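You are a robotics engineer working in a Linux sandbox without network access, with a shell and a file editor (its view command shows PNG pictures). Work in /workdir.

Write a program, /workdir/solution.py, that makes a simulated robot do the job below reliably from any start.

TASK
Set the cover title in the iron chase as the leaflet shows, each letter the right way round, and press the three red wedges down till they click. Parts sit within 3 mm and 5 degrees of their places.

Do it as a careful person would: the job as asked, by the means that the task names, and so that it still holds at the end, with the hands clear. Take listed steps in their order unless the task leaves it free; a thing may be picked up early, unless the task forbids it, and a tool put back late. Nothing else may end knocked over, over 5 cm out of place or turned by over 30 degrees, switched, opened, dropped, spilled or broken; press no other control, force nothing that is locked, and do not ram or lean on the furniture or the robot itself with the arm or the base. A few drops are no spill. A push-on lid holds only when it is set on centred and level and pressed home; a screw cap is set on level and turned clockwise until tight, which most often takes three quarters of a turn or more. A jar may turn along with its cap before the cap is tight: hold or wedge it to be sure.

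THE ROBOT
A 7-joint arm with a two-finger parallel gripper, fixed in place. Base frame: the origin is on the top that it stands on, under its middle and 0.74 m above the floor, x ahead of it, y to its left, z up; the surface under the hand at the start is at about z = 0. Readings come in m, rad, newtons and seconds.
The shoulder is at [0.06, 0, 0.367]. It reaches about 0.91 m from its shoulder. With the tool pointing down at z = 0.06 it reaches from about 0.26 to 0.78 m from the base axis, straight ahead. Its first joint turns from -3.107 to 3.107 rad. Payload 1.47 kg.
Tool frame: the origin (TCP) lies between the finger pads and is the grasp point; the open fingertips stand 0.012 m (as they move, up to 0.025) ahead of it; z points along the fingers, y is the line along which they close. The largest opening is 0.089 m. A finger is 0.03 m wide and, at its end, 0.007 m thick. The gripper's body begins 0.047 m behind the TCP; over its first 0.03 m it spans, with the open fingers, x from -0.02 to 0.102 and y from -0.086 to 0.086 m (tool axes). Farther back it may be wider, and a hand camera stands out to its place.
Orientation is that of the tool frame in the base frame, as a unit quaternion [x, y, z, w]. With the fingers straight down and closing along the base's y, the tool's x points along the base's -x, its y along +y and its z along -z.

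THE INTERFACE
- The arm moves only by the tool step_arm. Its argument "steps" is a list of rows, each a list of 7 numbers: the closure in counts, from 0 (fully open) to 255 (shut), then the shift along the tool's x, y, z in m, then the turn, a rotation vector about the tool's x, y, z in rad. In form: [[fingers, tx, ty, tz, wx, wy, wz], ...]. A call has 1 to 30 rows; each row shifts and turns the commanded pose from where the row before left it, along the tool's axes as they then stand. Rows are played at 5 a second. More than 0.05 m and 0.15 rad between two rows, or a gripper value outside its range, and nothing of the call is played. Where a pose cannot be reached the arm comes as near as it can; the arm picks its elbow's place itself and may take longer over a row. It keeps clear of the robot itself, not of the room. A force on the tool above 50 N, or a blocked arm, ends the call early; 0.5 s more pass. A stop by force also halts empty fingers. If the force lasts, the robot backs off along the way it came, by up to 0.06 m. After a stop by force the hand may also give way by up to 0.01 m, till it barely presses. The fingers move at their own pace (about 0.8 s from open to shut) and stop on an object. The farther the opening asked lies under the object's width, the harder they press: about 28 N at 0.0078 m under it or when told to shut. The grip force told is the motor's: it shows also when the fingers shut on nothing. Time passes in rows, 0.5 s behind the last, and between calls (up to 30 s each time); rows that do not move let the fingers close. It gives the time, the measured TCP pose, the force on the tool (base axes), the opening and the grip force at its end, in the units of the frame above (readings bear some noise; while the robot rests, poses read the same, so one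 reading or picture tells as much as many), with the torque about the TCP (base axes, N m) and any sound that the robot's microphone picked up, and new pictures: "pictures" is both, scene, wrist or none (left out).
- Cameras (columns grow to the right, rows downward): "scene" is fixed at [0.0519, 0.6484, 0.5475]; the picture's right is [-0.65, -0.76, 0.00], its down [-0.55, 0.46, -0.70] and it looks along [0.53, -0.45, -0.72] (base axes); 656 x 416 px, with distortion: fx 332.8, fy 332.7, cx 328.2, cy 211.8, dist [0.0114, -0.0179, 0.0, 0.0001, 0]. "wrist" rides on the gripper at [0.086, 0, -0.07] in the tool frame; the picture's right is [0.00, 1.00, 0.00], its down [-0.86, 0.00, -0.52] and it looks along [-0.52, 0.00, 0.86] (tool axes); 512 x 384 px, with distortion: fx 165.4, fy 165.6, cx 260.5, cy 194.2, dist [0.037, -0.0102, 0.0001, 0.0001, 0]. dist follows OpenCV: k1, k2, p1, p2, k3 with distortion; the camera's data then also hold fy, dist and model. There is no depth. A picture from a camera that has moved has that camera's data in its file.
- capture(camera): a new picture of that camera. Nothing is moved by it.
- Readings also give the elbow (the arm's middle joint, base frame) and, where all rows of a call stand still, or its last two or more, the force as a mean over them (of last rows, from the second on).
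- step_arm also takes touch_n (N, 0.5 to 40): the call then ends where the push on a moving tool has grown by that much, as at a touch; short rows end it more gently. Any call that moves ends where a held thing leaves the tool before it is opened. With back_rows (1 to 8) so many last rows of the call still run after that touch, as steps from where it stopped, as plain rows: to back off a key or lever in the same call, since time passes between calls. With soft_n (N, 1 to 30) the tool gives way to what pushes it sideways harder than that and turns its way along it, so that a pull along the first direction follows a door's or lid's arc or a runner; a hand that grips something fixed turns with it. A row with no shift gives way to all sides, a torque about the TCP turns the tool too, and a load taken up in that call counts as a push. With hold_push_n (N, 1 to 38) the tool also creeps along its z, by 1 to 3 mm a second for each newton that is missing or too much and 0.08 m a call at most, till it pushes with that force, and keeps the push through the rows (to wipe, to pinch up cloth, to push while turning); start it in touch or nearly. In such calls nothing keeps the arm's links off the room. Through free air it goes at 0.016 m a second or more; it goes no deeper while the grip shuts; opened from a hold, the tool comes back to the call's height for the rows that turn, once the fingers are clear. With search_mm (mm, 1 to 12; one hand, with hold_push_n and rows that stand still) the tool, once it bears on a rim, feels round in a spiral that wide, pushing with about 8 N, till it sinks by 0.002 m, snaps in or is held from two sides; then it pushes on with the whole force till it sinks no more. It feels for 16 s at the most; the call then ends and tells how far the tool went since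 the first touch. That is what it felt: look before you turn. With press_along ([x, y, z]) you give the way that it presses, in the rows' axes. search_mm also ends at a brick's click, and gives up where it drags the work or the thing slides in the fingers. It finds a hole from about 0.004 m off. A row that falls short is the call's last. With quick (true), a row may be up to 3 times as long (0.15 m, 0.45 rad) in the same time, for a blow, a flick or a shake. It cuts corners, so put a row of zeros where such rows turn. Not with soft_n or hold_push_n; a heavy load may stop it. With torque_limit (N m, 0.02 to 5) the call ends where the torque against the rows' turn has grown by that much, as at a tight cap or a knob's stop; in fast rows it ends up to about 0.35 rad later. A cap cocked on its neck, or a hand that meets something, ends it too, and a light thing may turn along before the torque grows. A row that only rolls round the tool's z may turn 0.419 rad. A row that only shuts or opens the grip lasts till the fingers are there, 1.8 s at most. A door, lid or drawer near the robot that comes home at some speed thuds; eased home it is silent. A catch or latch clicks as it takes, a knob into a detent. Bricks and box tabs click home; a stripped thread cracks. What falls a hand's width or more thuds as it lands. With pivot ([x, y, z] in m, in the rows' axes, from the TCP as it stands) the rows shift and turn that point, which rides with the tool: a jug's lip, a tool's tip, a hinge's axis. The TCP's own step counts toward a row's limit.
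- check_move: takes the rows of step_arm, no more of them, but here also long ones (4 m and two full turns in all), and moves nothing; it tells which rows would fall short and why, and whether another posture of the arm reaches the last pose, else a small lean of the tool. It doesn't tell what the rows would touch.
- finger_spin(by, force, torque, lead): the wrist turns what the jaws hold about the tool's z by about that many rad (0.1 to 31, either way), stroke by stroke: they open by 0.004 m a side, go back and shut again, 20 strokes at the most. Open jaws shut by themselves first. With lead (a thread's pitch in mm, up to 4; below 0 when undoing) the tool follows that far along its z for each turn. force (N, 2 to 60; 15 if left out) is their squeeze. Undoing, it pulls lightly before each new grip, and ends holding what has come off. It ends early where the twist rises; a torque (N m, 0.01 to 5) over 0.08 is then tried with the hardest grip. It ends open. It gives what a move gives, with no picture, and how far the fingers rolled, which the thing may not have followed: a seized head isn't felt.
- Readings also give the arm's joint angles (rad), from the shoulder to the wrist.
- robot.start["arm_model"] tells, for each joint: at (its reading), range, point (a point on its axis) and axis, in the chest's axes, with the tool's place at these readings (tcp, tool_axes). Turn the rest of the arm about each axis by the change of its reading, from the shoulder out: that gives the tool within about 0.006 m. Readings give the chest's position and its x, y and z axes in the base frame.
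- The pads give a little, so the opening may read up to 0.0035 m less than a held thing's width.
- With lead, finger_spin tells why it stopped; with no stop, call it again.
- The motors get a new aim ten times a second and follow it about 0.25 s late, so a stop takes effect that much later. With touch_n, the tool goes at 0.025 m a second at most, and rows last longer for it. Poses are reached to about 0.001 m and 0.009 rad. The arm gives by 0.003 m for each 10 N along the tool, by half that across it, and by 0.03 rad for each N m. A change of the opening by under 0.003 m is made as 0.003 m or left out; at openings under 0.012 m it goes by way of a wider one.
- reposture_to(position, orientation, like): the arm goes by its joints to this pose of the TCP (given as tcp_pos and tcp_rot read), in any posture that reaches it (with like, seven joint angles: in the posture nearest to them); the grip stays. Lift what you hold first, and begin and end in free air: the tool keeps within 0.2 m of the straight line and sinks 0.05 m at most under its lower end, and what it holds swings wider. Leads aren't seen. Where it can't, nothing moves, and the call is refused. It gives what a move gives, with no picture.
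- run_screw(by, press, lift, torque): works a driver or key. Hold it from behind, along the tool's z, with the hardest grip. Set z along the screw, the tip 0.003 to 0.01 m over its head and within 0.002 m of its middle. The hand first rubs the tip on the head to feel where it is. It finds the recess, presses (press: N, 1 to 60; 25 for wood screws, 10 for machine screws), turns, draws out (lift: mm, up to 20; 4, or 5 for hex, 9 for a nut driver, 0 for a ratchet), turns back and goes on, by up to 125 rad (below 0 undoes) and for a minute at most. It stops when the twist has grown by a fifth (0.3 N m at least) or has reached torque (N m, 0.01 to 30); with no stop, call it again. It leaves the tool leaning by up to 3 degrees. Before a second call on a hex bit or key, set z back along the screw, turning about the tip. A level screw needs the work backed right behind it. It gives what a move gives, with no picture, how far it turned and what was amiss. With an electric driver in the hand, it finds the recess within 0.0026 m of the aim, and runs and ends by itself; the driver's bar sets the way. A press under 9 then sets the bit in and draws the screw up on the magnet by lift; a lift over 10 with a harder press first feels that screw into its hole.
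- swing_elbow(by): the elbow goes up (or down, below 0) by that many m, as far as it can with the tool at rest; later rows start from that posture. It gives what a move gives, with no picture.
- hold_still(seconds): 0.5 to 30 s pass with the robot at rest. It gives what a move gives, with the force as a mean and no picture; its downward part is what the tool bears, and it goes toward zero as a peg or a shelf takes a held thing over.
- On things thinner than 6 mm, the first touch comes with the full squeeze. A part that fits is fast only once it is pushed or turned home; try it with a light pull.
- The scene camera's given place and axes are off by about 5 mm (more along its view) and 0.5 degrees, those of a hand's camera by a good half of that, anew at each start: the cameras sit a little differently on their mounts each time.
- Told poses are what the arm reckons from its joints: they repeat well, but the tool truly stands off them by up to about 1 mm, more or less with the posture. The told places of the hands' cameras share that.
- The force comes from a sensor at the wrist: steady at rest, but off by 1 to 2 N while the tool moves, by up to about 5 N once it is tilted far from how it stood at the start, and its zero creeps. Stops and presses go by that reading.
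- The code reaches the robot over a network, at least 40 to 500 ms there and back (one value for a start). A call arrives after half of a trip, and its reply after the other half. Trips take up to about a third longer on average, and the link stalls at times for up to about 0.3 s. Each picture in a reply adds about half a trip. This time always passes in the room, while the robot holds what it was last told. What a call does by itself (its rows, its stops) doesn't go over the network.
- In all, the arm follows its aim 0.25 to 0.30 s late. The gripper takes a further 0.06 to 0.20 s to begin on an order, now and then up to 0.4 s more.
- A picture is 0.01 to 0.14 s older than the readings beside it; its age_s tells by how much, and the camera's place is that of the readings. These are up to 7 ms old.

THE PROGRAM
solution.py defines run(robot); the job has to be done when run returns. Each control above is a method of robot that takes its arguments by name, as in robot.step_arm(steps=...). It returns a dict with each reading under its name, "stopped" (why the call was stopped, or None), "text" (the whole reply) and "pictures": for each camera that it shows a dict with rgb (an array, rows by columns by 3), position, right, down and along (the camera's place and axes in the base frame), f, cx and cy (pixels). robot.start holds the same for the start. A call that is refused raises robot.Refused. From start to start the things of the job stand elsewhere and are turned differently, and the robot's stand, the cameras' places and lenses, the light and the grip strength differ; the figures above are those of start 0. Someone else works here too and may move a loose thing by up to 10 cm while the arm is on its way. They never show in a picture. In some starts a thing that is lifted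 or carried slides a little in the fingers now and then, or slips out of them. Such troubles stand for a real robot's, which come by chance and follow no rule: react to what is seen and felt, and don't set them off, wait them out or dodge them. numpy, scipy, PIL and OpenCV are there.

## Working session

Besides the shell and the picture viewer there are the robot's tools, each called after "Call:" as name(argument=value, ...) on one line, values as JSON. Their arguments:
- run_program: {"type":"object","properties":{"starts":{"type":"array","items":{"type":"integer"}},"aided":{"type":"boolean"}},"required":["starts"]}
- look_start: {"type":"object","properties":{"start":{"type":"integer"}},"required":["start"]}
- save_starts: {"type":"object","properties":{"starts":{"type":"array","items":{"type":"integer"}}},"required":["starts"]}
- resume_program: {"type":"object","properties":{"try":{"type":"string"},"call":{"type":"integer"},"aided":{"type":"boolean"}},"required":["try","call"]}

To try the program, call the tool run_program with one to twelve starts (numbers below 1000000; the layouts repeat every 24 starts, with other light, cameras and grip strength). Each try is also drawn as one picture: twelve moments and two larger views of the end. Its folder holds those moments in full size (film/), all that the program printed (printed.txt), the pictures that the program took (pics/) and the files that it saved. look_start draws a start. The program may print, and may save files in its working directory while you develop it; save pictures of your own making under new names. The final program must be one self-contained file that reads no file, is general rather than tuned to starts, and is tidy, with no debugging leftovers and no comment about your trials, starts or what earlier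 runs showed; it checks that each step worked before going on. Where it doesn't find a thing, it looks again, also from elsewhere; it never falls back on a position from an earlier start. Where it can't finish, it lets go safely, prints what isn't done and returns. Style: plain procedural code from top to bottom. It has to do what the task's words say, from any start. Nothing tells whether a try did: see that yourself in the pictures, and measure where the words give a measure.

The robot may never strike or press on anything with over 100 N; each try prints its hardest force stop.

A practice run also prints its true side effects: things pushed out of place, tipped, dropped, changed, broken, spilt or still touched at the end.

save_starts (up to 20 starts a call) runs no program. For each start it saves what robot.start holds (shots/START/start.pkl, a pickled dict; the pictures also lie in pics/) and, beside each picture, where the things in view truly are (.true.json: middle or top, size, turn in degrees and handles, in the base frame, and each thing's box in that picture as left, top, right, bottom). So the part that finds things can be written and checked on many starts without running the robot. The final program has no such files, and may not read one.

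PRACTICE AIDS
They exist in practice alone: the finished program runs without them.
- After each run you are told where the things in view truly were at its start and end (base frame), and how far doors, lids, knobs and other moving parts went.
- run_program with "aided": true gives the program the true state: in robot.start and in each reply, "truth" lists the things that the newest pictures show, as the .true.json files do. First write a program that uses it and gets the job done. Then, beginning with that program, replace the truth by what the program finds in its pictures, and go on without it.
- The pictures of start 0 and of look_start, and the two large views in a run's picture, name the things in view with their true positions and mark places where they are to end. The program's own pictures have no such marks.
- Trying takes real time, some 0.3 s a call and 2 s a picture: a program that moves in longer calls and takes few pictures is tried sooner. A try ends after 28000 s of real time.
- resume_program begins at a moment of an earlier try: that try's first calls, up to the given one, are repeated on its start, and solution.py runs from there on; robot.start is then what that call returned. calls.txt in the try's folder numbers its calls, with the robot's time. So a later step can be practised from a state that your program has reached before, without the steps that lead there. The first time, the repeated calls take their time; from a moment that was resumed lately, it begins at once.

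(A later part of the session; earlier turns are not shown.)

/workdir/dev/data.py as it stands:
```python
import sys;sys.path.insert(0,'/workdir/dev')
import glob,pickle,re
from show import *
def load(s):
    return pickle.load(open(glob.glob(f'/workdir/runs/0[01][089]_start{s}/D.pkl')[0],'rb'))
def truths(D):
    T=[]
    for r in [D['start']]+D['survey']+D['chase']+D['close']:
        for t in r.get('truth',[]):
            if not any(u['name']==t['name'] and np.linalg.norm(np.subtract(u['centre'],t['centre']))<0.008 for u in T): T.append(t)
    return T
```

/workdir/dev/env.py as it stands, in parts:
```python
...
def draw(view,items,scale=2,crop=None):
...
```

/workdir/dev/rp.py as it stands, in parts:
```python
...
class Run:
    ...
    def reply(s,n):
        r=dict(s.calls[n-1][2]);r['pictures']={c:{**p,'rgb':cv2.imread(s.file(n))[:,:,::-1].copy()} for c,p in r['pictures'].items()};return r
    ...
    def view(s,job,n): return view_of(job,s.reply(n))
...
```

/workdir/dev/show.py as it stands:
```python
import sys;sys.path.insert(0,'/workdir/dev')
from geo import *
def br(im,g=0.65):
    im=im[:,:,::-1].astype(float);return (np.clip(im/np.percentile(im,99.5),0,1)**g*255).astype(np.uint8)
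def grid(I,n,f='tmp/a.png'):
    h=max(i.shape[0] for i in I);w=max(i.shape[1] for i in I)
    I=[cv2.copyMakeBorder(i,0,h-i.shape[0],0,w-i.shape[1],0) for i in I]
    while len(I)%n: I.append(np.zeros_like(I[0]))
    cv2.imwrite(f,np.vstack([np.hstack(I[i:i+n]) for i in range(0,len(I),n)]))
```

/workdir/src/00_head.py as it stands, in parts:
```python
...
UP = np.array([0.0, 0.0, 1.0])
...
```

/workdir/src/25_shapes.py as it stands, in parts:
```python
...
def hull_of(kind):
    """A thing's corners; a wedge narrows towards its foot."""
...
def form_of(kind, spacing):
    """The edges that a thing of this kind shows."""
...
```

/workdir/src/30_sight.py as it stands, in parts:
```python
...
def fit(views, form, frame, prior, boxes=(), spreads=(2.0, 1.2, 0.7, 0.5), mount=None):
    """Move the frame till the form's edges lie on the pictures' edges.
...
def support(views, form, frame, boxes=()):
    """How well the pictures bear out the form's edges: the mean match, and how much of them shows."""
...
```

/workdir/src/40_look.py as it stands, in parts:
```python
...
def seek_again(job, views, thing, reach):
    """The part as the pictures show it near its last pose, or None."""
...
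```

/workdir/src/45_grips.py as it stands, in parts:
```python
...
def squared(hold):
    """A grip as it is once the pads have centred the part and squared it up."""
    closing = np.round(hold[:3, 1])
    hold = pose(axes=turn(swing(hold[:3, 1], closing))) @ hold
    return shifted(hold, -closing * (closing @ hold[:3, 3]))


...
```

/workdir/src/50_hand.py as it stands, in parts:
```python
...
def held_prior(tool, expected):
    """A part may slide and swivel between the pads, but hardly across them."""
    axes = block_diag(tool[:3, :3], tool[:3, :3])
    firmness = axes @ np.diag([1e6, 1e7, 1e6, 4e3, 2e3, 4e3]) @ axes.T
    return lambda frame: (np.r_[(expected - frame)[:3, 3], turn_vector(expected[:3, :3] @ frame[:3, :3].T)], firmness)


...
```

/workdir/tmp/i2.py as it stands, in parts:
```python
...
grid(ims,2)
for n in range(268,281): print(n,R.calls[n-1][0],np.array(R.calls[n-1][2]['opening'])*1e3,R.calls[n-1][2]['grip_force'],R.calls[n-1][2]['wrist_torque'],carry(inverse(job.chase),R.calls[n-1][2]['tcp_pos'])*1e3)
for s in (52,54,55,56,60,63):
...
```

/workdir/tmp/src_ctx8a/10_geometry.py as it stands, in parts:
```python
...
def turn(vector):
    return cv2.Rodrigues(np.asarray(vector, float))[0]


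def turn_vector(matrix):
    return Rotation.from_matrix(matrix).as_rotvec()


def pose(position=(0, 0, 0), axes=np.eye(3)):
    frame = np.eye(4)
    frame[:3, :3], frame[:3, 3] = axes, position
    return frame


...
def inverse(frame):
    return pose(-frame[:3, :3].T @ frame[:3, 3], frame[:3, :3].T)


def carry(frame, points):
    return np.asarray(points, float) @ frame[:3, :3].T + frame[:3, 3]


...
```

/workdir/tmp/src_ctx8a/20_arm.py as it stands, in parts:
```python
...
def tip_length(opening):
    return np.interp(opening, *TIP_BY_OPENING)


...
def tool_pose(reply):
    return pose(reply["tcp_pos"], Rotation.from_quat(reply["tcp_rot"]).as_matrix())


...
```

```bash
cd /workdir && cat src/50_hand.py src/60_run.py
```

```text
# ---------------------------------------------------------------- handling the parts

def name_of(kind):
    return "a flower block" if kind == "*" else f"the letter {kind}" if kind in LETTERS else f"the {kind}"


def refresh(job, views, thing):
    """Measure a part anew in the pictures; it has to show in the last of them."""
    found = seek_again(job, views, thing, 0.03 if thing.kind in BARS else 0.008)
    if found and thing.kind in LETTERS and found.frame[2, 2] > 0.85:
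        readings = [(legibility(views, kind, found.frame @ flat(0, 0, 0, yaw))[0], kind, yaw)
                    for kind in LETTERS for yaw in (0, np.pi)]
        read, kind, yaw = max(readings)
        if read > found.read + 0.02:
            found = appraise(job, views, kind, found.frame @ flat(0, 0, 0, yaw), others_than(job, thing))
    if not found or not appraise(job, views[-1:], found.kind, found.frame, others_than(job, thing)).real:
        job.doubt = thing.frame[:3, 3]
        forget(job, thing)
        raise Trouble(f"{name_of(thing.kind)} is not where it was")
    kind, thing.kind, thing.frame, thing.read = thing.kind, found.kind, found.frame, found.read
    if kind != found.kind:
        raise Trouble(f"{name_of(kind)} was misread")


def inspect(job, thing):
    """Look at a part and its neighbours from above; at a tilted one also from the side."""
    top = np.r_[thing.frame[:2, 3], carry(thing.frame, hull_of(thing.kind))[:, 2].max()]
    height = top[2] + (0.15 if thing.kind in BARS else 0.12)
    aslant = [] if lies_flat(job, thing.kind, thing.frame) else [(top, height, -0.01)]
    views = look(job, aslant + [(top, height, 0.085)])
    if not views:
        raise Trouble(f"{name_of(thing.kind)} can't be looked at")
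    if distance(thing.frame, job.chase) < 0.14:
        follow_chase(job, views)
    refresh(job, views, thing)
    review(job, views, top, (0.3, 0.3), left_out=thing)
    return views


def check_hold(job):
    """Raise if the part is no longer between the fingers."""
    width = np.abs(job.hold[:3, 1]) @ size_of(job.held.kind)
    if not width - 0.0045 < job.reply["opening"] < width + 0.0022:
        raise Trouble(f"{name_of(job.held.kind)} is not in the grip as it should be")


def pick(job, thing, views, choose):
    """Take the part with the grip that choose() gives, after a last look from over it."""
    grip = choose()
    job.misses += 1
    for _ in range(3):
        if grip is None:
            break
        travel(job, grip.hover, grip.opening, picture=True)
        views = views[:2] + [view_of(job, job.reply)]
        refresh(job, views, thing)
        again = way_in(job, thing, grip.hold)
        if again and distance(again.hover, grip.hover) < 0.008:
            vars(grip).update(vars(again))
            take(job, thing, grip)
            job.misses = 0
            return grip
        grip = choose()
    raise Trouble(f"there is no way to grip {name_of(thing.kind)}")


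def take(job, thing, grip):
    job.doubt = thing.frame[:3, 3]
    legs = [leg(piece.goal, grip.opening, 0.005, rest=0) for piece in grip.back[1::-1]] + [leg(grip.tool, step=0.003)]
    if move(job, legs, touch=5):
        move(job, grip.back)
        raise Trouble(f"the fingers met something beside {name_of(thing.kind)}")
    set_fingers(job, 0.0)
    job.held, job.hold = thing, squared(inverse(thing.frame) @ job.tool)
    try:
        check_hold(job)
    except Trouble:
        job.held = None
        set_fingers(job, max(grip.opening, job.reply["opening"] + 0.008))
        move(job, grip.back)
        raise
    move(job, grip.back)
    check_hold(job)


def held_prior(tool, expected):
    """A part may slide and swivel between the pads, but hardly across them."""
    axes = block_diag(tool[:3, :3], tool[:3, :3])
    firmness = axes @ np.diag([1e6, 1e7, 1e6, 4e3, 2e3, 4e3]) @ axes.T
    return lambda frame: (np.r_[(expected - frame)[:3, 3], turn_vector(expected[:3, :3] @ frame[:3, :3].T)], firmness)


def measure_hold(job, view):
    """See how the part sits in the fingers; if it is not where it was gripped, it has slid."""
    if job.held.kind in WEDGES:  # one view tells too little of so plain a shape, and its taper forgives much
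        return
    tool, form = job.tool, form_of(job.held.kind, 0.002)

    def fitted(guess):
        frame = fit([view], form, guess, held_prior(tool, guess), spreads=(1.5, 1.0, 0.7, 0.5))
        return support([view], form, frame)[0], frame

    match, frame = fitted(job.held.frame)
    if match < 0.7:
        pad = pose(tip_length(job.reply["opening"]) * UP - 0.006 * UP)
        guesses = [tool @ pad @ pose((x, 0, z), turn((0, swivel, 0))) @ inverse(pad) @ inverse(job.hold)
                   for x, z, swivel in product(np.arange(-0.009, 0.0091, 0.003), np.arange(-0.003, 0.0091, 0.003),
                                               np.arange(-0.3, 0.31, 0.1))]
        others = [fitted(guess) for _, guess in search([view], form, np.array(guesses), 0, MM)[:4]]
        frame = max((match + 0.06, frame), *others, key=lambda result: result[0])[1]
    job.held.frame, job.hold = frame, inverse(frame) @ tool


def lower(job, goal):
    """Bring the held part down till it bears, and tell how far above the goal that is."""
    over = shifted(goal, min(0.026, job.aim[2, 3] - goal[2, 3]) * UP)
    move(job, [leg(over, step=0.005), leg(shifted(goal, 0.003 * UP), step=0.003, rest=0),
               leg(shifted(goal, -0.003 * UP), step=0.0008, rest=0)], touch=3.5)
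    check_hold(job)
    return job.tool[2, 3] - goal[2, 3]


def let_go(job, opening):
    thing, job.held = job.held, None
    thing.examined = False
    thing.frame = settled(job, thing.kind, thing.frame)
    set_fingers(job, opening)


def put_down(job, place):
    """Put the held part on the mat, at the place that was planned for it."""
    frame = place.tool @ inverse(place.hold)
    travel(job, place.hover, picture=True)
    check_hold(job)
    measure_hold(job, view_of(job, job.reply))
    put = Record(kind=job.held.kind, frame=frame)
    place = way_in(supposing(job, job.held, put), put, job.hold) or place
    job.doubt = frame[:3, 3]
    if lower(job, place.tool) > 0.008:
        raise Trouble(f"{name_of(put.kind)} met something on the way down")
    move(job, [leg(shifted(job.aim, 0.0012 * UP), step=0.0006, rest=2)])  # let go under load, a part may spring over
    job.held.read = 0.0
    let_go(job, place.opening)
    move(job, place.back)


def stage(job, thing, views, slot):
    """Move a part to a free spot, turning it nearer to upright on the way."""
    put_down(job, pick(job, thing, views, lambda: staging_grip(job, thing, slot)).put)


def set_in(job, thing, views, slot):
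    """Carry a part to its slot and set it down there."""
    same = pose(axes=pick(job, thing, views, lambda: setting_grip(job, thing, slot)).same)
    thing.frame, job.hold = thing.frame @ same, inverse(same) @ job.hold
    for _ in range(3):
        travel(job, hover_over(job.chase @ slot.entry @ job.hold), picture=True)
        check_hold(job)
        view = view_of(job, job.reply)
        measure_hold(job, view)
        follow_chase(job, [view])
        goal = job.chase @ slot.entry @ job.hold
        if distance(goal, job.aim) > 0.008:
            continue
        job.doubt, slot.begun = goal[:3, 3], True
        if lower(job, goal) < (0.008 if slot.kind in WEDGES else 0.0035):
            if slot.snug:
                ahead = job.chase[:3, :3] @ LEFTWARDS
                move(job, [leg(shifted(job.aim, 0.0025 * ahead), step=0.001, rest=0),
                           leg(shifted(job.aim, 0.006 * ahead), step=0.0006)], touch=2.2)
                move(job, [leg(shifted(job.aim, -0.001 * ahead), step=0.0005)])
            let_go(job, max(size_of(thing.kind)[slot.across] + 0.003, 0.0125))
            rise(job)
            return
        rise(job)
    raise Trouble(f"{name_of(thing.kind)} does not go into its place")


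def push(job, thing, slot, way):
    """Slide a part home with the edges of the fingers."""
    opening, start, end = push_poses(job, thing, slot, way)
    travel(job, hover_over(start), opening)
    job.doubt = start[:3, 3]
    if move(job, [leg(shifted(start, 0.018 * UP), step=0.005), leg(start, step=0.003)], touch=4):
        raise Trouble(f"the fingers met something behind {name_of(thing.kind)}")
    ahead = job.chase[:3, :3] @ way
    near = shifted(end, -min(0.0045, distance(start, end)) * ahead)
    move(job, [leg(near, step=0.002, rest=0), leg(end, step=0.0006)], touch=2.5)
    face = job.tool[:3, 3] @ ahead + FINGER_WIDTH / 2
    thing.frame = shifted(thing.frame, max(0, face - (carry(thing.frame, hull_of(thing.kind)) @ ahead).min()) * ahead)
    clear = shifted(job.aim, -min(0.004, distance(start, job.aim)) * ahead)
    move(job, [leg(clear, step=0.001, rest=2), leg(hover_over(clear), step=0.008)])


def drag(job, thing):
    """Slide a part that can't be gripped into the open, with the shut fingers on top of it."""
    job.misses = 0
    start, end = drag_poses(job, thing)
    travel(job, shifted(start, 0.04 * UP), 0.0)
    job.doubt = thing.frame[:3, 3]
    if move(job, [leg(shifted(start, 0.01 * UP), step=0.005), leg(shifted(start, -0.004 * UP), step=0.001)], touch=3):
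        way = end[:3, 3] - start[:3, 3]
        move(job, [leg(job.aim, rest=4), leg(shifted(job.aim, way), step=0.003)], touch=15, bear=4)
        thing.frame = shifted(thing.frame, (job.tool[:3, 3] - start[:3, 3]) * (1, 1, 0))
    move(job, [leg(shifted(job.aim, 0.004 * UP), step=0.001), leg(shifted(job.aim, 0.04 * UP), step=0.008)])
    thing.examined = False
    look_round(job, thing.frame[:3, 3])


def look_at_slot(job, slot):
    """See that the part stands in its slot, and where its neighbours are."""
    job.doubt = (job.chase @ slot.place)[:3, 3]
    views = look(job, [(job.doubt, 0.15, 0.075)])
    if not views or not any(good for one, good in read_form(job, views) if one is slot):
        raise Trouble(f"{name_of(slot.kind)} does not show in its place")


def set_down_here(job):
    """Lower whatever the hand holds till it bears, and let go of it."""
    job.doubt = job.held.frame[:3, 3]
    forget(job, job.held)
    tips = carry(job.aim, hand_points(round(job.reply["opening"], 3))[0])
    move(job, [leg(shifted(job.aim, -tips[:, 2].min() * UP), step=0.002)], touch=3)
    job.held = None
    set_fingers(job, job.reply["opening"] + 0.01)
    rise(job)


def press(job, thing, slot):
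    """Press a wedge down with the shut fingers till it clicks."""
    top = carry(thing.frame, size_of(thing.kind) / 2 * UP)
    headings = yaw_of((job.chase @ slot.place)[:3, 0]) + np.array([0, np.pi, np.pi / 2, -np.pi / 2])
    tools = [pose(top + tip_length(0) * UP, tool_axes(heading)) for heading in headings]
    tools = [tool for tool in tools if clearance(job, tool, 0) > 2 * MM]
    tool = next((tool for tool in tools if posture(job.model, tool) is not None), None)
    if tool is None:
        raise Trouble(f"{name_of(thing.kind)} can't be reached")
    travel(job, hover_over(tool), 0.0)
    job.doubt, clicks = top, job.clicks
    move(job, [leg(shifted(tool, 0.008 * UP), step=0.005), leg(shifted(tool, -0.002 * UP), step=0.001)], touch=3)
    slot.presses += 1
    for _ in range(20):
        if job.clicks == clicks and job.reply["contact_force"][2] < 41:
            move(job, [leg(shifted(job.aim, -0.0012 * UP), step=0.0006)])
    slot.clicked = job.clicks > clicks
    move(job, [leg(hover_over(tool), step=0.005)])


# ---------------------------------------------------------------- the job

def begin(robot):
    start, arm = robot.start, robot.start["arm_model"]
    axis = np.array(arm["axis"])
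    model = Record(chest=np.array(start["chest position"]), axis=axis / np.linalg.norm(axis, axis=1)[:, None],
                   point=np.array(arm["point"]), at=np.array(arm["at"]), limits=np.array(arm["range"]).T,
                   tool=pose(arm["tcp"], Rotation.from_matrix(np.array(arm["tool_axes"]).T).as_matrix()))
    return Record(robot=robot, model=model, reply=start, tool=tool_pose(start), aim=tool_pose(start), opening=WIDE,
                  mount=np.eye(4), mat=None, leaflet=None, tint=None, chase=None, things=[], slots=lay_out(),
                  held=None, hold=None, doubt=None, clicks=0, misses=0)


def is_set(job, slot):
    thing = part_in(job, slot)
    return thing is not None and push_due(job, thing, slot) is None


def loose_part(job, slot):
    """The handiest loose part of the slot's kind; if none turns up, a block that lies so that it can't be read."""
    parts = [thing for thing in job.things if thing.kind == slot.kind and not is_placed(job, thing)]
    if not parts and slot.kind in LETTERS and slot.tries > 3:
        parts = [thing for thing in job.things if is_unread(job, thing)]
    return min(parts, default=None,
               key=lambda thing: (is_unread(job, thing), turns_to_go(thing), distance(thing.frame, job.chase)))


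def advance(job, slot):
    """Take the next step towards filling the slot."""
    identify_all(job)
    thing = part_in(job, slot)
    if thing is not None and stray_part(job) is None:
        push(job, thing, slot, push_due(job, thing, slot))
        look_at_slot(job, slot)
        return
    thing = stray_part(job) or loose_part(job, slot)
    if thing is None:
        survey_again(job)
        return
    views = inspect(job, thing)
    if job.misses >= 2:
        drag(job, thing)
    elif thing.kind != slot.kind or part_in(job, slot) is not None:
        stage(job, thing, views, None)
    elif setting_grip(job, thing, slot) is None:
        stage(job, thing, views, slot)
    else:
        clicks = job.clicks
        set_in(job, thing, views, slot)
        slot.clicked = job.clicks > clicks
        for way in slot.pushes:
            if way_to_go(job, thing, slot, way) > 0.003:
                push(job, thing, slot, way)
        look_at_slot(job, slot)


def free_hand(job, anywhere):
    """After trouble: put down what is still held, and note where a lost part may lie."""
    take_reply(job, job.robot.hold_still(seconds=0.5), job.aim)
    if job.held is not None and job.reply["opening"] < 0.003:
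        job.doubt = job.held.frame[:3, 3]
        forget(job, job.held)
        job.held = None
    rise(job)
    if job.held is not None:
        level = turn(tilt_of(job.held.kind, job.held.frame)) @ job.held.frame[:3, :3]
        place = None if anywhere else putting_place(job, job.held, job.hold, level)
        if place is not None:
            travel(job, place.hover)
        set_down_here(job)


def recover(job):
    """Free the hand and look at the place where something went wrong."""
    for attempt in range(5):
        try:
            free_hand(job, anywhere=attempt > 2)
            if job.doubt is not None:
                look_round(job, job.doubt)
            break
        except Trouble:
            continue
    job.doubt = None
    if job.held is not None:
        raise Trouble("the hand can't be freed")


def set_form(job):
    """Fill the slots in their order, look the form over, and only then put the wedges in and press them."""
    checked = False
    while True:
        slot = next((slot for slot in job.slots if not is_set(job, slot)), None)
        wedge = next((one for one in job.slots if one.kind in WEDGES and not one.clicked and one.presses < 3), None)
        due = slot or wedge
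        if due is None:
            return
        due.tries += 1
        if due.tries > 24:
            raise Trouble(f"{name_of(due.kind)} could not be got into its place")
        job.doubt = None
        try:
            if due.kind in WEDGES and not checked:
                read_form(job, look_at_form(job))
                checked = True
            elif slot:
                advance(job, slot)
            else:
                press(job, part_in(job, wedge), wedge)
        except Trouble:
            recover(job)


def faults(job):
    """What is not as the leaflet shows it, by a last look at the chase."""
    shown = [slot for slot, good in read_form(job, look_at_form(job)) if good]
    for slot in job.slots:
        thing = part_in(job, slot)
        if thing is None or not any(slot is one for one in shown):
            yield f"{name_of(slot.kind)} is not seen in its place"
            continue
        miss, angle = miss_of(job, thing, slot)
        if np.linalg.norm(miss) > 0.003 or angle > np.radians(5):
            yield f"{name_of(slot.kind)} is {np.linalg.norm(miss) / MM:.1f} mm and {np.degrees(angle):.0f} degrees off"
        if slot.kind in WEDGES and not slot.clicked:
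            yield f"{name_of(slot.kind)} has not clicked"


def withdraw(job):
    """End with the hand empty and well above the bench."""
    if job.held is not None:
        set_down_here(job)
    rise(job)
    travel(job, viewpoint(job, job.mat[:3, 3], 0.32, 0.05), WIDE)


def run(robot):
    job = begin(robot)
    try:
        survey(job)
        set_form(job)
    except (Trouble, robot.Refused) as trouble:
        print(f"Stopped: {trouble}.")
    try:
        withdraw(job)
        undone = list(faults(job)) if job.chase is not None else ["no part is set"]
        print(f"Not done: {'; '.join(undone)}." if undone else "The title is set and the wedges have clicked.")
        withdraw(job)
    except (Trouble, robot.Refused) as trouble:
        print(f"The result could not be checked: {trouble}.")
```

```bash
cd /workdir && export OMP_NUM_THREADS=1 OPENBLAS_NUM_THREADS=1 && cat dev/dbg.py dev/rp.py tmp/f6.py dev/lg.sh dev/sum.sh; sh dev/lg.sh 039_start200 405 470 | cut -c1-220 | head -90
```

```text
import pickle, time, traceback, copy
_LOG = open('log.txt', 'w', buffering=1); _J = [None]; _CALLS = []; _SNAP = {}; _T0 = time.time(); _DEPTH = [0]
np.set_printoptions(precision=1, suppress=True, linewidth=200, floatmode='fixed')
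def _log(*a):
    j = _J[0]
    _LOG.write('%4d %6.1f %s%s\n' % (len(_CALLS), j.reply['time_s'] if j else 0, ' ' * _DEPTH[0], ' '.join(str(x) for x in a)))
class _Robot:
    def __init__(s, r): s.r = r; s.start = r.start; s.Refused = r.Refused
    def __getattr__(s, n):
        f = getattr(s.r, n)
        def g(**k):
            try: out = f(**k)
            except s.Refused as e:
                _log('  ! REFUSED', n, str(e)[:260].replace('\n', ' '), 'from', np.round(_J[0].reply['joint angles'], 2).tolist(), 'like', np.round(k.get('like', []), 2).tolist(), np.round(k.get('position', []), 3).tolist()); raise
            slim = {**out, 'pictures': {c: {a: b for a, b in p.items() if a != 'rgb'} for c, p in out.get('pictures', {}).items()}}
            _CALLS.append((n, k, slim))
            if out.get('stopped') or out.get('heard') or 'out of reach' in out['text']:
                extra = [l for l in out['text'].split('\n') if 'out of reach' in l]
                _log('  !', n, (out.get('stopped') or '')[:90], out.get('heard') or '', np.array(out['contact_force']), *extra)
            if n not in ("step_arm", "reposture_to", "capture"): _log('  .', n, np.round(out['joint angles'], 2).tolist())
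            return out
        return g
def _desc(x):
    if isinstance(x, Record) and hasattr(x, 'kind'):
        return '<%s>' % x.kind if not hasattr(x, 'frame') else '[%s %s%s m%.2f r%.2f]' % (x.kind, x.frame[:3, 3] * 1e3, ' up%s' % x.frame[2, :3] if x.frame[2, 2] < 0.99 else '', getattr(x, 'match', 0), getattr(x, 'read', 0))
    return ''
def _wrap(name, after=None, before=None, quiet=False):
    f = globals()[name]
    def g(*a, **k):
        if not quiet: _log(name, *[d for d in map(_desc, a) if d])
        b = before(*a, **k) if before else None
        _DEPTH[0] += 1
        try: out = f(*a, **k)
        except Trouble as e:
            if not getattr(e, 'seen', 0): e.seen = 1; _log('TROUBLE in', name, ':', e); _TR.append(str(e))
            raise
        finally: _DEPTH[0] -= 1
        if after: after(out, b, *a, **k)
        return out
    globals()[name] = g
_TR = []
def _snap(job, *a):
    _SNAP[len(_CALLS)] = pickle.dumps(Record(**{k: v for k, v in vars(job).items() if k not in ('robot', 'reply')}).__dict__)
def _rel(a, b):
    d = inverse(a) @ b; return '%s %s' % (d[:3, 3] * 1e3, np.degrees(turn_vector(d[:3, :3])))
def _state(job):
    return ' '.join('%s%s' % (s.kind[:2], np.r_[miss_of(job, t, s)[0][:2] * 1e3, np.degrees(miss_of(job, t, s)[1])]) for s in job.slots for t in [part_in(job, s)] if t)
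def _slotlog(out, b, job, slot):
    t = part_in(job, slot)
    _log('  -> miss', *((miss_of(job, t, slot)[0] * 1e3, '%.1f deg' % np.degrees(miss_of(job, t, slot)[1])) if t else ('NONE',)), 'things', len(job.things))
for _n in ('survey_again', 'look_round', 'identify', 'stage', 'set_in', 'put_down', 'press', 'recover', 'free_hand', 'inspect', 'drag'): _wrap(_n)
for _n in ('pick', 'travel', 'check_hold', 'push_poses'): _wrap(_n, quiet=True)
_wrap('forget')
_wrap('set_down_here')
_wrap('read_form', quiet=True, after=lambda o, b, j, v: _log('form', ' '.join('%s%s' % (s.kind[:2], (np.r_[miss_of(j, part_in(j, s), s)[0][:2] * 1e3, np.degrees(miss_of(j, part_in(j, s), s)[1])] if part_in(j, s) else 'OUT') if g else 'UNSEEN') for s, g in o if not g or not part_in(j, s) or np.linalg.norm(miss_of(j, part_in(j, s), s)[0]) > 0.0015 or len(v) > 2), '(%d)' % len(o)))
_wrap('advance', before=_snap)
_wrap('press', before=_snap, quiet=True)
_wrap('survey', after=lambda o, b, job: _log('mount', _rel(np.eye(4), job.mount), 'missing', unaccounted(job, STOCK), len(job.things)))
_wrap('scan', quiet=True, before=lambda job, *a, **k: (len(job.things), unaccounted(job, STOCK)), after=lambda o, b, job, *a, **k: _log('scan for', b[1] if b[0] else '', 'found', *[_desc(t) for t in job.things[b[0]:] if b[0]]))
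_wrap('refresh', quiet=True, before=lambda j, v, t: t.frame, after=lambda o, b, j, v, t: _log('refresh', _rel(b, t.frame)))
_wrap('measure_hold', quiet=True, before=lambda j, v: j.held.frame, after=lambda o, b, j, v: _log('in hand', (j.held.frame[:3, 3] - b[:3, 3]) @ j.tool[:3, :3] * 1e3, np.degrees(turn_vector(j.held.frame[:3, :3] @ b[:3, :3].T) @ j.tool[:3, :3])))
_wrap('follow_chase', quiet=True, before=lambda j, v: j.chase, after=lambda o, b, j, v: _log('chase', _rel(b, j.chase), 'match %.2f' % chase_match(j, v, j.chase)[1]))
_wrap('take', quiet=True, after=lambda o, b, j, t, g: _log('took: opening %.1f width %.1f q %s' % (j.reply['opening'] * 1e3, g.width * 1e3, np.array(j.reply['joint angles']))))
_wrap('lower', quiet=True, after=lambda o, b, j, g: _log('lowered: off', (j.tool[:3, 3] - g[:3, 3]) @ j.chase[:3, :3] * 1e3, np.degrees(turn_vector(j.tool[:3, :3] @ g[:3, :3].T)), 'q', np.array(j.reply['joint angles'])))
_wrap('push', after=lambda o, b, j, t, s, w: _log('  pushed to', miss_of(j, t, s)[0] * 1e3, 'force', np.array(_CALLS[-2][2]['contact_force']) @ j.chase[:3, :3]))
_wrap('look_at_slot', quiet=True, after=_slotlog)
_begin, _run, _survey = begin, run, survey
def begin(robot):
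    job = _J[0] = _begin(robot)
    return job
RESUME = None
def survey(job):
    if RESUME is None: return _survey(job)
    state = pickle.loads(pickle.load(open('/workdir/runs/%s/dbg.pkl' % RESUME[0], 'rb'))['snap'][RESUME[1]])
    state.pop('model'); vars(job).update(state)
    for s in job.slots: s.tries = 0
    for s in job.slots: s.pushes = tuple(LEFTWARDS if p[0] else UPWARDS for p in s.pushes)
def run(robot):
    try: _run(_Robot(robot))
    except Exception: _log(traceback.format_exc()); print(traceback.format_exc()[-700:])
    finally:
        job = _J[0]
        if job.chase is not None: _log('END', _state(job), [s.clicked for s in job.slots[-3:]])
        print('cpu %.0f mem %d' % (time.process_time(), __import__('resource').getrusage(0).ru_maxrss / 1e3), 'real %.0f s, sim %.0f s, troubles %d' % (time.time() - _T0, job.reply['time_s'], len(_TR)))
        pickle.dump({'calls': _CALLS, 'snap': _SNAP}, open('dbg.pkl', 'wb'))
import sys;sys.path.insert(0,'/workdir/dev')
from env import *
class Run:
    def __init__(s,n):
        s.dir=glob.glob(f'/workdir/runs/{n}*')[0];d=pickle.load(open(s.dir+'/dbg.pkl','rb'));s.calls,s.snap=d['calls'],d['snap']
    def reply(s,n):
        r=dict(s.calls[n-1][2]);r['pictures']={c:{**p,'rgb':cv2.imread(s.file(n))[:,:,::-1].copy()} for c,p in r['pictures'].items()};return r
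    def file(s,n): return sorted(glob.glob(s.dir+'/pics/*_wrist.png'),key=lambda f:int(f.split('/')[-1].split('_')[0]))[::-1][s.pics()[::-1].index(n)]
    def job(s,n):
        k=max(k for k in s.snap if k<=n);j=Record(**pickle.loads(s.snap[k]));j.reply=s.reply(k);j.robot=None;return j
    def view(s,job,n): return view_of(job,s.reply(n))
    def pics(s): return [i+1 for i,c in enumerate(s.calls) if c[2]['pictures']]
    def show(s,job,n,scale=2,crop=None):
        v=s.view(job,n);return draw(v,[(form_of('chase',0.004),job.chase)]+[(form_of(t.kind,0.002),t.frame) for t in job.things],scale,crop)
import sys;sys.path.insert(0,'/workdir/dev')
from rp import *
R=Run(sys.argv[1]);ns=[int(a) for a in sys.argv[2:]]
ims=[]
for n in ns:
    job=R.job(n);v=R.view(job,n)
    xs,ys=np.meshgrid(np.arange(-0.11,0.11,0.0004),np.arange(0.085,-0.085,-0.0004))
    im=br(sample(v.rgb,pixels(v,carry(job.chase,np.stack([xs,ys,0*xs+0.015],-1)))));im=np.ascontiguousarray(im)
    cv2.putText(im,str(n),(5,20),0,0.7,(255,255,0),2);ims.append(im)
while len(ims)%2: ims.append(ims[0]*0)
cv2.imwrite('tmp/a.png',np.vstack([np.hstack(ims[i:i+2]) for i in range(0,len(ims),2)]))
#!/bin/bash
# dev/lg.sh RUN [from] [to] : compact log
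sed 's/step_arm stopped in row \([0-9]*\): the force on the tool changed by as much as was asked; the commanded po/touch r\1/; s/  */ /g' /workdir/runs/$1*/log.txt | grep -v '\. reposture_to' | awk -v a=${2:-0} -v b=${3:-99999} '$1>=a && $1<=b' | cut -c1-190
#!/bin/bash
# dev/sum.sh RUNPREFIX : troubles of each try
for d in /workdir/runs/$1*; do b=$(basename $d); echo "== $b: $(head -c 300 $d/printed.txt | tr '\n' ' ')"; /workdir/dev/lg.sh $b | grep -E "TROUBLE|forget|found \[|reach|blocked|Error|UNSEEN|OUT|missing \['|left the" | sed 's/TROUBLE in/T/' | cut -c1-${3:-120} | head -${2:-8}; done
 405 900.5 pushed to [ 0.8 0.4 -0.0] force [-0.7 -1.1 0.3]
 407 903.3 chase [ 0.7 -0.3 0.0] [-0.0 0.0 0.1] match 0.64
 407 903.3 form th[1.5 0.1 0.2] (8)
 407 903.3 -> miss [1.0 0.2 0.0] 0.5 deg things 23
 407 903.3 advance <long bar>
 407 903.3 inspect [long bar [452.4 97.6 14.9] m0.74 r0.00]
 409 906.3 refresh [-0.1 0.2 0.0] [ 0.0 0.0 -0.0]
 409 906.3 set_in [long bar [452.1 97.5 14.9] m0.74 r0.00] <long bar>
 412 911.8 refresh [-0.2 -0.1 -0.0] [ 0.0 -0.0 -0.0]
 415 919.6 took: opening 14.9 width 15.0 q [ 0.1 0.3 0.0 2.6 -0.0 0.3 -1.1]
 417 922.3 in hand [-0.1 0.5 0.9] [ 0.6 -0.4 0.1]
 417 922.3 chase [-0.3 0.1 0.0] [ 0.0 -0.0 -0.1] match 0.76
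 418 922.3 ! touch r20 [0.0 0.6 0.1]
 418 927.1 lowered: off [-0.7 0.8 -0.6] [0.1 0.1 0.0] q [ 0.8 0.3 -0.0 2.8 -0.0 -0.0 -0.7]
 420 930.5 push [long bar [263.1 279.2 18.0] m0.74 r0.00] <long bar>
 424 936.2 ! touch r21 [ 0.0 -0.2 0.1]
 425 944.3 pushed to [ 1.1 -5.2 -0.0] force [0.2 0.0 0.1]
 425 944.3 push [long bar [263.1 307.4 18.0] m0.74 r0.00] <long bar>
 429 952.4 ! touch r10 [-1.1 1.0 0.2]
 430 958.0 pushed to [ 1.1 0.2 -0.0] force [-1.0 -1.1 0.2]
 432 960.6 chase [-0.0 0.0 -0.0] [0.0 0.0 0.0] match 0.62
 432 960.6 form th[1.6 0.5 0.0] (9)
 432 960.6 -> miss [ 0.3 0.5 -0.1] 0.1 deg things 23
 432 960.6 advance <side bar>
 432 960.6 inspect [side bar [161.1 316.7 14.8] m0.78 r0.00]
 434 963.2 refresh [-1.6 0.4 0.1] [ 0.0 -0.0 0.0]
 434 963.2 set_in [side bar [160.2 318.0 14.8] m0.78 r0.00] <side bar>
 437 969.9 refresh [ 0.5 -0.0 -0.1] [0.0 0.0 0.1]
 440 977.3 took: opening 15.2 width 16.0 q [ 1.0 0.2 0.1 2.8 -0.0 0.2 -1.3]
 442 981.5 in hand [-3.2 -0.9 8.7] [-1.4 -3.3 -0.6]
 442 981.5 chase [0.4 1.8 0.0] [-0.0 -0.0 -0.1] match 0.62
 443 981.5 ! touch r19 [-0.2 0.4 0.3]
 443 986.3 lowered: off [-0.0 -0.1 -1.2] [ 0.1 -0.3 -0.1] q [ 1.0 0.3 -0.2 2.9 -0.2 -0.1 1.1]
 445 989.1 push [side bar [295.1 230.8 18.0] m0.78 r0.00] <side bar>
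 450 1002.0 pushed to [ 5.0 1.9 -0.0] force [-0.7 -0.3 0.1]
 450 1002.0 push [side bar [313.5 230.8 18.0] m0.78 r0.00] <side bar>
 453 1005.9 ! touch r10 [0.2 0.8 0.9]
 453 1008.6 TROUBLE in push : the fingers met something behind the side bar
 453 1008.6 recover
 453 1008.6 free_hand
 454 1008.6 . hold_still [0.72, 0.29, -0.03, 2.74, 0.03, 0.12, 2.23]
 455 1011.1 look_round
 461 1024.0 chase [-0.1 -0.6 -0.0] [0.0 0.0 0.2] match 0.73
 461 1024.0 form lo[1.0 0.5 0.4] N[-1.6 0.3 0.5] E[-1.7 0.4 1.6] D[-0.7 0.3 2.2] RUNSEEN AUNSEEN GUNSEEN th[ 0.6 -7.0 5.9] *[-1.9 -2.7 0.9] Y[ 1.3 -4.0 1.7] R[ 1.0 -5.2 2.8] A[ 0.9 -6.4 1.5]
 461 1024.0 forget [side bar [313.2 230.9 18.0] m0.78 r0.00]
 461 1024.0 advance <R>
 461 1024.0 push [R [286.8 324.4 20.5] m0.68 r0.91] <R>
 461 1024.0 TROUBLE in push_poses : there is no room to push the letter R
 461 1024.0 recover
 461 1024.0 free_hand
 462 1024.0 . hold_still [0.84, 0.08, -0.09, 2.79, 0.03, 0.28, 1.24]
 462 1029.7 advance <R>
 462 1029.7 push [R [286.8 324.4 20.5] m0.68 r0.91] <R>
 462 1029.7 TROUBLE in push_poses : there is no room to push the letter R
 462 1029.7 recover
 462 1029.7 free_hand
 463 1029.7 . hold_still [0.84, 0.08, -0.09, 2.79, 0.03, 0.28, 1.24]
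 463 1030.9 advance <R>
 463 1030.9 push [R [286.8 324.4 20.5] m0.68 r0.91] <R>
 463 1030.9 TROUBLE in push_poses : there is no room to push the letter R
 463 1030.9 recover
 463 1030.9 free_hand
 464 1030.9 . hold_still [0.84, 0.08, -0.09, 2.79, 0.03, 0.28, 1.24]
 464 1032.2 advance <R>
 464 1032.2 push [R [286.8 324.4 20.5] m0.68 r0.91] <R>
 464 1032.2 TROUBLE in push_poses : there is no room to push the letter R
 464 1032.2 recover
 464 1032.2 free_hand
 465 1032.2 . hold_still [0.84, 0.08, -0.09, 2.79, 0.03, 0.28, 1.24]
 465 1033.5 advance <R>
 465 1033.5 push [R [286.8 324.4 20.5] m0.68 r0.91] <R>
 465 1033.5 TROUBLE in push_poses : there is no room to push the letter R
 465 1033.5 recover
 465 1033.5 free_hand
 466 1033.5 . hold_still [0.84, 0.08, -0.09, 2.79, 0.03, 0.28, 1.24]
 466 1034.7 advance <R>
 466 1034.7 push [R [286.8 324.4 20.5] m0.68 r0.91] <R>
 466 1034.7 TROUBLE in push_poses : there is no room to push the letter R
 466 1034.7 recover
 466 1034.7 free_hand
 467 1034.7 . hold_still [0.84, 0.08, -0.09, 2.79, 0.03, 0.28, 1.24]
 467 1036.0 advance <R>
 467 1036.0 push [R [286.8 324.4 20.5] m0.68 r0.91] <R>
 467 1036.0 TROUBLE in push_poses : there is no room to push the letter R
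 467 1036.0 recover
 467 1036.0 free_hand
 468 1036.0 . hold_still [0.84, 0.08, -0.09, 2.79, 0.03, 0.28, 1.24]
 468 1037.4 advance <R>
 468 1037.4 push [R [286.8 324.4 20.5] m0.68 r0.91] <R>
 468 1037.4 TROUBLE in push_poses : there is no room to push the letter R
```

```bash
cd /workdir && export OMP_NUM_THREADS=1 OPENBLAS_NUM_THREADS=1 && python tmp/f6.py 039_start200 432 442 457 459 461
```

```text
(no output)
```

View /workdir/tmp/a.png

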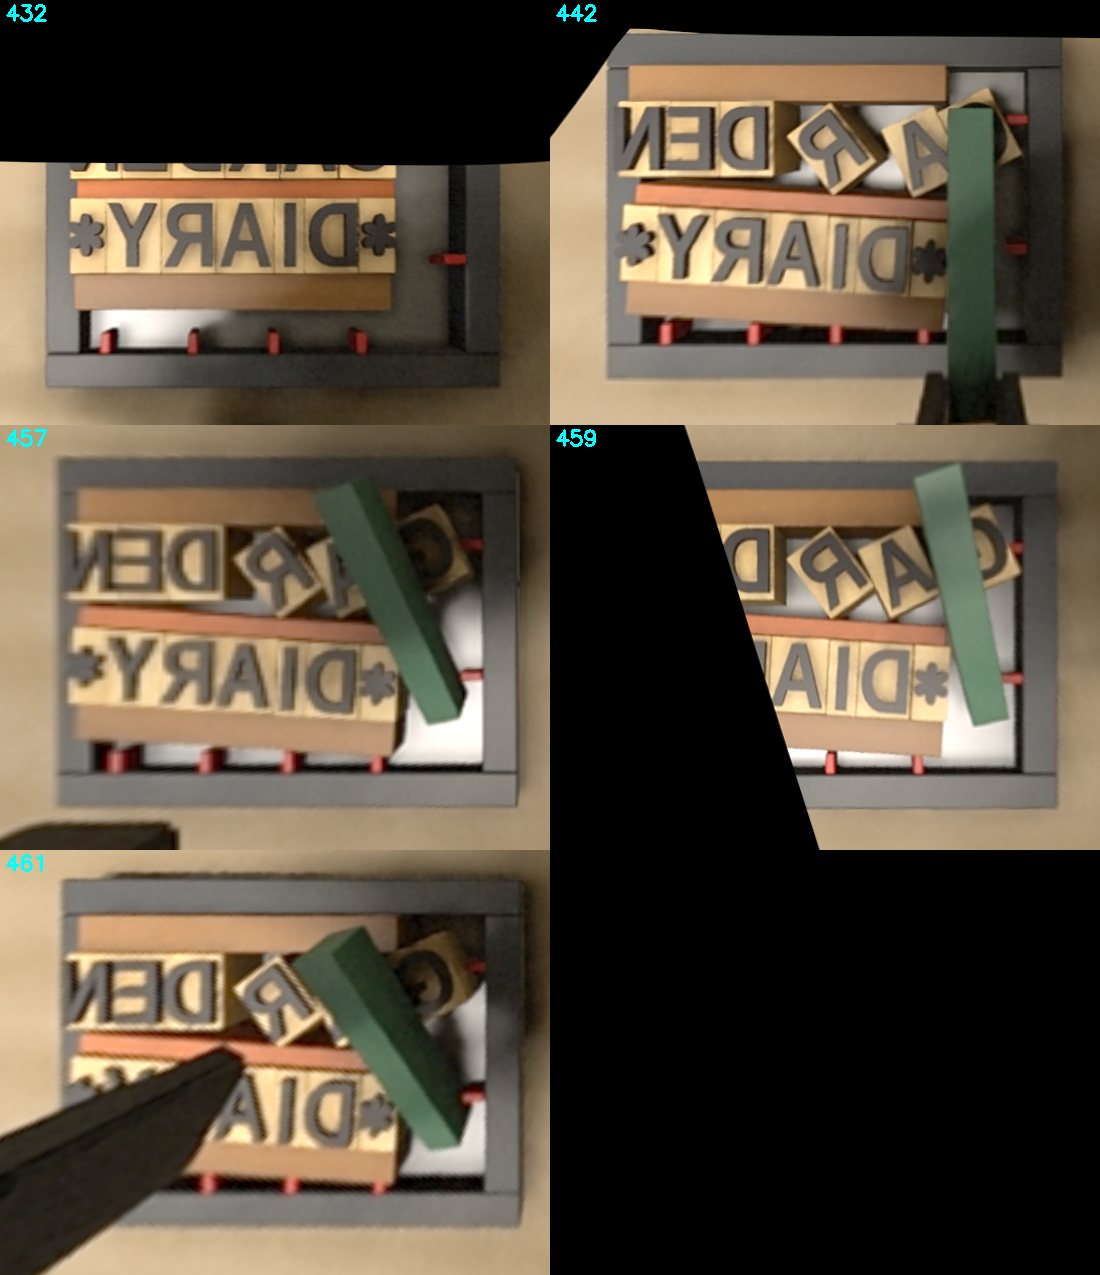

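```bash
cd /workdir && export OMP_NUM_THREADS=1 OPENBLAS_NUM_THREADS=1 && python - <<'E'
import sys;sys.path.insert(0,'/workdir/dev')
from rp import *
R=Run('039_start200')
ims=[br(R.reply(n)['pictures']['wrist']['rgb'].astype(np.float32)) for n in (432,434,437,442)]
for im,n in zip(ims,(432,434,437,442)): pass
cv2.imwrite('tmp/a.png',np.vstack([np.hstack(ims[:2]),np.hstack(ims[2:])]))
job=R.job(432)
for n in range(432,445):
    c=R.calls[n-1];r=c[2]
    print(n,c[0],len(c[1].get('steps',[])),r['time_s'],np.round(carry(inverse(job.chase),r['tcp_pos'])*1e3,1),np.round(r['contact_force'],1),np.round(r['wrist_torque'],3),round(r['opening']*1e3,1),r.get('heard'))
E
ls runs/039_start200 runs/039_start200/film; cat runs/039_start200/printed.txt | cut -c1-600
```

```text
432 step_arm 2 960.6 [ -17.8 -107.2   66.7] [-0.1  0.6  0.1] [-0.08 -0.01  0.  ] 88.4 None
433 reposture_to 0 962.4 [ -25.5 -224.5   90.9] [0.1 0.6 0.2] [-0.08  0.01  0.  ] 88.4 None
434 step_arm 1 963.2 [ -25.8 -224.3   90.4] [-0.2  0.7  0.2] [-0.09 -0.03  0.  ] 88.4 None
435 step_arm 2 965.1 [ -25.9 -224.2   90.4] [0.  0.7 0.2] [-0.09 -0.01  0.  ] 30.0 None
436 reposture_to 0 969.1 [   4.4 -101.4   68.1] [-0.1  0.6  0.2] [-0.09  0.    0.  ] 30.0 None
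437 step_arm 1 969.9 [   4.4 -101.4   68.1] [0.  0.6 0.1] [-0.08  0.    0.  ] 30.0 None
438 step_arm 14 973.6 [   4.9 -100.4   28.7] [-0.1  0.6  0.2] [-0.09 -0.01  0.  ] 24.1 None
439 step_arm 2 975.1 [   4.9 -100.5   28.7] [0.1 0.8 0.3] [-0.08 -0.01  0.  ] 15.2 None
440 step_arm 8 977.3 [   5.  -101.4   68.7] [-0.1  0.7  0. ] [-0.1  -0.02  0.  ] 15.2 None
441 reposture_to 0 980.6 [ 59.7 -57.   68.3] [-0.2  0.8  0. ] [-0.12 -0.01  0.01] 15.2 None
442 step_arm 1 981.5 [ 59.8 -57.1  68.2] [0.  0.9 0.1] [-0.12  0.02  0.  ] 15.2 None
443 step_arm 19 986.3 [ 61.2 -54.5  36.7] [-0.2  0.4  0.3] [-0.09  0.    0.  ] 14.9 None
444 step_arm 2 987.5 [ 61.8 -54.1  37.3] [ 0.4 -0.8  1.8] [-0.08 -0.06 -0.02] 18.8 None
runs/039_start200:
calls.txt
dbg.pkl
film
film.png
log.txt
pics
printed.txt
solution.py

runs/039_start200/film:
00_0s.png
01_36s.png
02_84s.png
03_134s.png
04_190s.png
05_268s.png
06_334s.png
07_462s.png
08_639s.png
09_833s.png
10_927s.png
11_1071s.png
Stopped: the letter R could not be got into its place.
Not done: the letter R is not seen in its place; the letter A is not seen in its place; the letter G is not seen in its place; the thin strip is 6.7 mm and 4 degrees off; a flower block is 3.5 mm and 2 degrees off; the letter Y is 4.7 mm and 2 degrees off; the letter R is 5.8 mm and 4 degrees off; the letter A is 6.8 mm and 3 degrees off; the letter I is 8.2 mm and 3 degrees off; the letter D is 9.2 mm and 4 degrees off; a flower block is 10.5 mm and 3 degrees off; the long bar is 6.2 mm and 3 degrees off; the side bar is 2.5 mm and 17 degrees off; the short wedge is not seen in its place; the
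cpu 62 mem 327 real 1558 s, sim 1071 s, troubles 24
```

View /workdir/tmp/a.png

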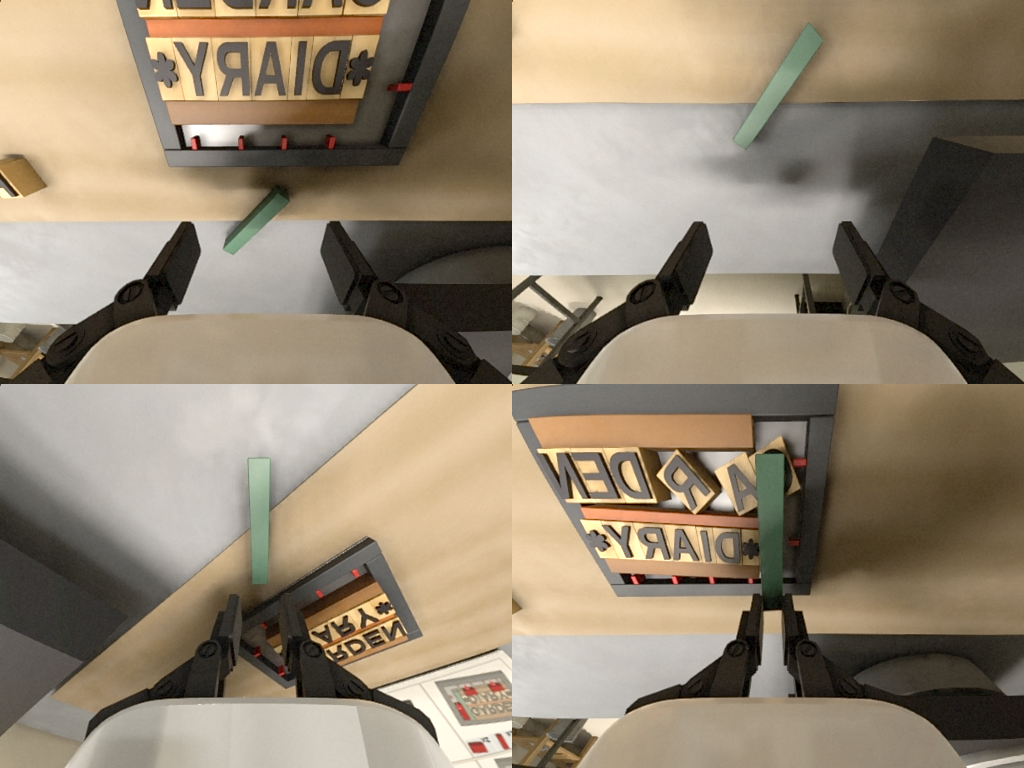

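```bash
cd /workdir && export OMP_NUM_THREADS=1 OPENBLAS_NUM_THREADS=1 && cat dev/env.py && python - <<'E'
import sys;sys.path.insert(0,'/workdir/dev')
from rp import *
R=Run('039_start200')
job=R.job(432)
thing=[t for t in job.things if t.kind=='side bar'][0]
slot=[s for s in job.slots if s.kind=='side bar'][0]
thing.frame=seek_again(job,[R.view(job,434),R.view(job,437)],thing,0.008).frame
hold=squared(inverse(thing.frame)@tool_pose(R.reply(439) if False else R.calls[438][2]))
print(np.round(hold,4))
v=R.view(job,442);tool=tool_pose(R.calls[441][2]);form=form_of('side bar',0.002)
res=[]
pad=pose(tip_length(0.0152)*UP-0.003*UP)
for sw in np.arange(-0.9,0.91,0.05):
  for x in (-0.006,0,0.006):
    for z in (0,0.003):
        g=tool@pad@pose((x,0,z),turn((0,sw,0)))@inverse(pad)@inverse(hold)
        f=fit([v],form,g,held_prior(tool,g),spreads=(1.5,1,.7,.5))
        m,seen=support([v],form,f)
        b=tool@inverse(hold)
        res.append((m,seen,sw,x,z,f,(f[:3,3]-b[:3,3])@tool[:3,:3]*1e3,np.degrees(turn_vector(f[:3,:3]@b[:3,:3].T)@tool[:3,:3])))
res.sort(key=lambda r:-r[0])
for r in res[:14]: print(np.round(r[:5],3),np.round(r[6],1),np.round(r[7],1),'low',np.round(carry(r[5],hull_of('side bar'))[:,2].min()*1e3,1))
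a=draw(v,[(form,res[0][5])],5,(210,50,310,260));b=draw(v,[(form,tool@inverse(hold))],5,(210,50,310,260));c=draw(v,[],5,(210,50,310,260))
cv2.imwrite('tmp/a.png',np.hstack([a,b,c]))
E
```

```text
import sys;sys.path.insert(0,'/workdir/dev')
import data,build,glob,pickle,time
from show import br,grid
from data import load,truths
for _f in sorted(glob.glob('/workdir/src/*.py')): exec(compile(open(_f).read(),_f,'exec'))
np.set_printoptions(precision=2,suppress=True,linewidth=160)
def V(job,r):
    job.reply=r;job.tool=tool_pose(r);return view_of(job,r)
def tframe(t): return flat(*t['centre'],np.radians(t['yaw']))
def draw(view,items,scale=2,crop=None):
    im=cv2.resize(br(view.rgb),None,fx=scale,fy=scale,interpolation=cv2.INTER_CUBIC)
    for form,frame,*rest in items:
        P,pl,n,sh=trace(view,form,frame)
        for p in pl[sh>0.05]:
            q=(p+0.5+0.5j)*scale-0.5-0.5j
            if 0<=q.real<im.shape[1] and 0<=q.imag<im.shape[0]: cv2.circle(im,(int(q.real*8),int(q.imag*8)),6,(255,0,255),-1,cv2.LINE_AA,3)
        if rest:
            q=pixels(view,frame[:3,3])*scale
            if abs(q)<5000: cv2.putText(im,rest[0],(int(q.real)+15,int(q.imag)-15),0,0.55,(255,0,0),2)
    if crop is not None:
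        c,h=crop;q=pixels(view,np.array(c))*scale
        return cv2.getRectSubPix(im,(h,h),(float(q.real),float(q.imag)))
    return im[:int(310*scale)]
MO=pickle.load(open('/workdir/tmp/mounts.pkl','rb'))
def setup(s,calibrated=True):
    D=load(s);job=Record(mount=MO[s][0].copy() if calibrated else np.eye(4),chase=None,things=[])
    scene=view_of(job,D['start'],'scene');job.mat=D['mat'];job.leaflet=job.mat@pose((0,0.18,0))
    sv=[view_of(job,r) for r in D['survey']]
    return D,job,scene,sv
def tint(job,views):
    P=carry(job.mat,np.array(list(product(np.linspace(-.42,.42,40),np.linspace(-.14,.14,14),[MAT[2]]))))
    return np.median(np.concatenate([sample(v.chroma,pixels(v,P))[sample(v.free,pixels(v,P))>0.9] for v in views]),0)
_view_of=view_of
def view_of(job,reply,camera='wrist'):
    v=_view_of(job,reply,camera);p=reply['pictures'][camera];h,w=p['rgb'].shape[:2]
    v.rgb=cv2.remap(p['rgb'],*cv2.initUndistortRectifyMap(v.lens,np.array(p['dist']),None,v.lens,(w,h),cv2.CV_32FC1),cv2.INTER_CUBIC).astype(np.float32);return v
[[-1.    0.   -0.    0.05]
 [ 0.    1.    0.    0.  ]
 [ 0.   -0.   -1.    0.03]
 [ 0.    0.    0.    1.  ]]
[  0.79 137.18  -0.3    0.     0.  ] [-2.1 -1.1 13.5] [ -1.2 -15.8  -0.9] low 18.7
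[  0.79 138.1   -0.3    0.     0.  ] [-2.1 -1.1 14.4] [ -1.3 -16.1  -0.9] low 17.5
[  0.79 136.33  -0.25   0.     0.  ] [-2.3 -1.1 13.5] [ -1.2 -14.   -0.9] low 20.0
[  0.79 134.65  -0.2    0.     0.  ] [-2.6 -1.  11.4] [ -1.3 -11.3  -0.8] low 24.2
[  0.79 138.74  -0.3    0.01   0.  ] [-1.5 -1.1 13.4] [ -1.3 -17.1  -0.9] low 17.7
[  0.79 133.92  -0.15   0.     0.  ] [-2.8 -1.  11.4] [-1.3 -9.5 -0.8] low 25.7
[  0.78 138.64  -0.35   0.     0.  ] [-1.8 -1.1 14.2] [ -1.2 -17.9  -0.9] low 16.3
[  0.78 134.71  -0.2    0.     0.  ] [-2.5 -1.1 12.4] [ -1.3 -11.9  -0.8] low 22.8
[  0.78 133.24  -0.15  -0.01   0.  ] [-3.2 -1.  11.3] [-1.3 -9.  -0.8] low 26.3
[  0.78 140.4   -0.4    0.01   0.  ] [-1.  -1.2 15. ] [ -1.2 -20.7  -1. ] low 13.4
[  0.77 135.16  -0.25   0.     0.  ] [-2.3 -1.1 12.4] [ -1.3 -13.8  -0.8] low 21.2
[  0.77 132.71  -0.15   0.     0.  ] [-2.8 -1.  10.2] [-1.3 -9.1 -0.7] low 27.2
[  0.77 137.36  -0.25   0.01   0.  ] [-1.4 -1.1 12.4] [ -1.4 -14.9  -0.9] low 20.4
[  0.77 139.13  -0.35   0.01   0.  ] [-1.2 -1.1 14.1] [ -1.2 -19.3  -0.9] low 15.3Traceback (most recent call last):
  File "<stdin>", line 23, in <module>
  File "/workdir/dev/env.py", line 21, in draw
    c,h=crop;q=pixels(view,np.array(c))*scale
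    ^^^
ValueError: too many values to unpack (expected 2)
```

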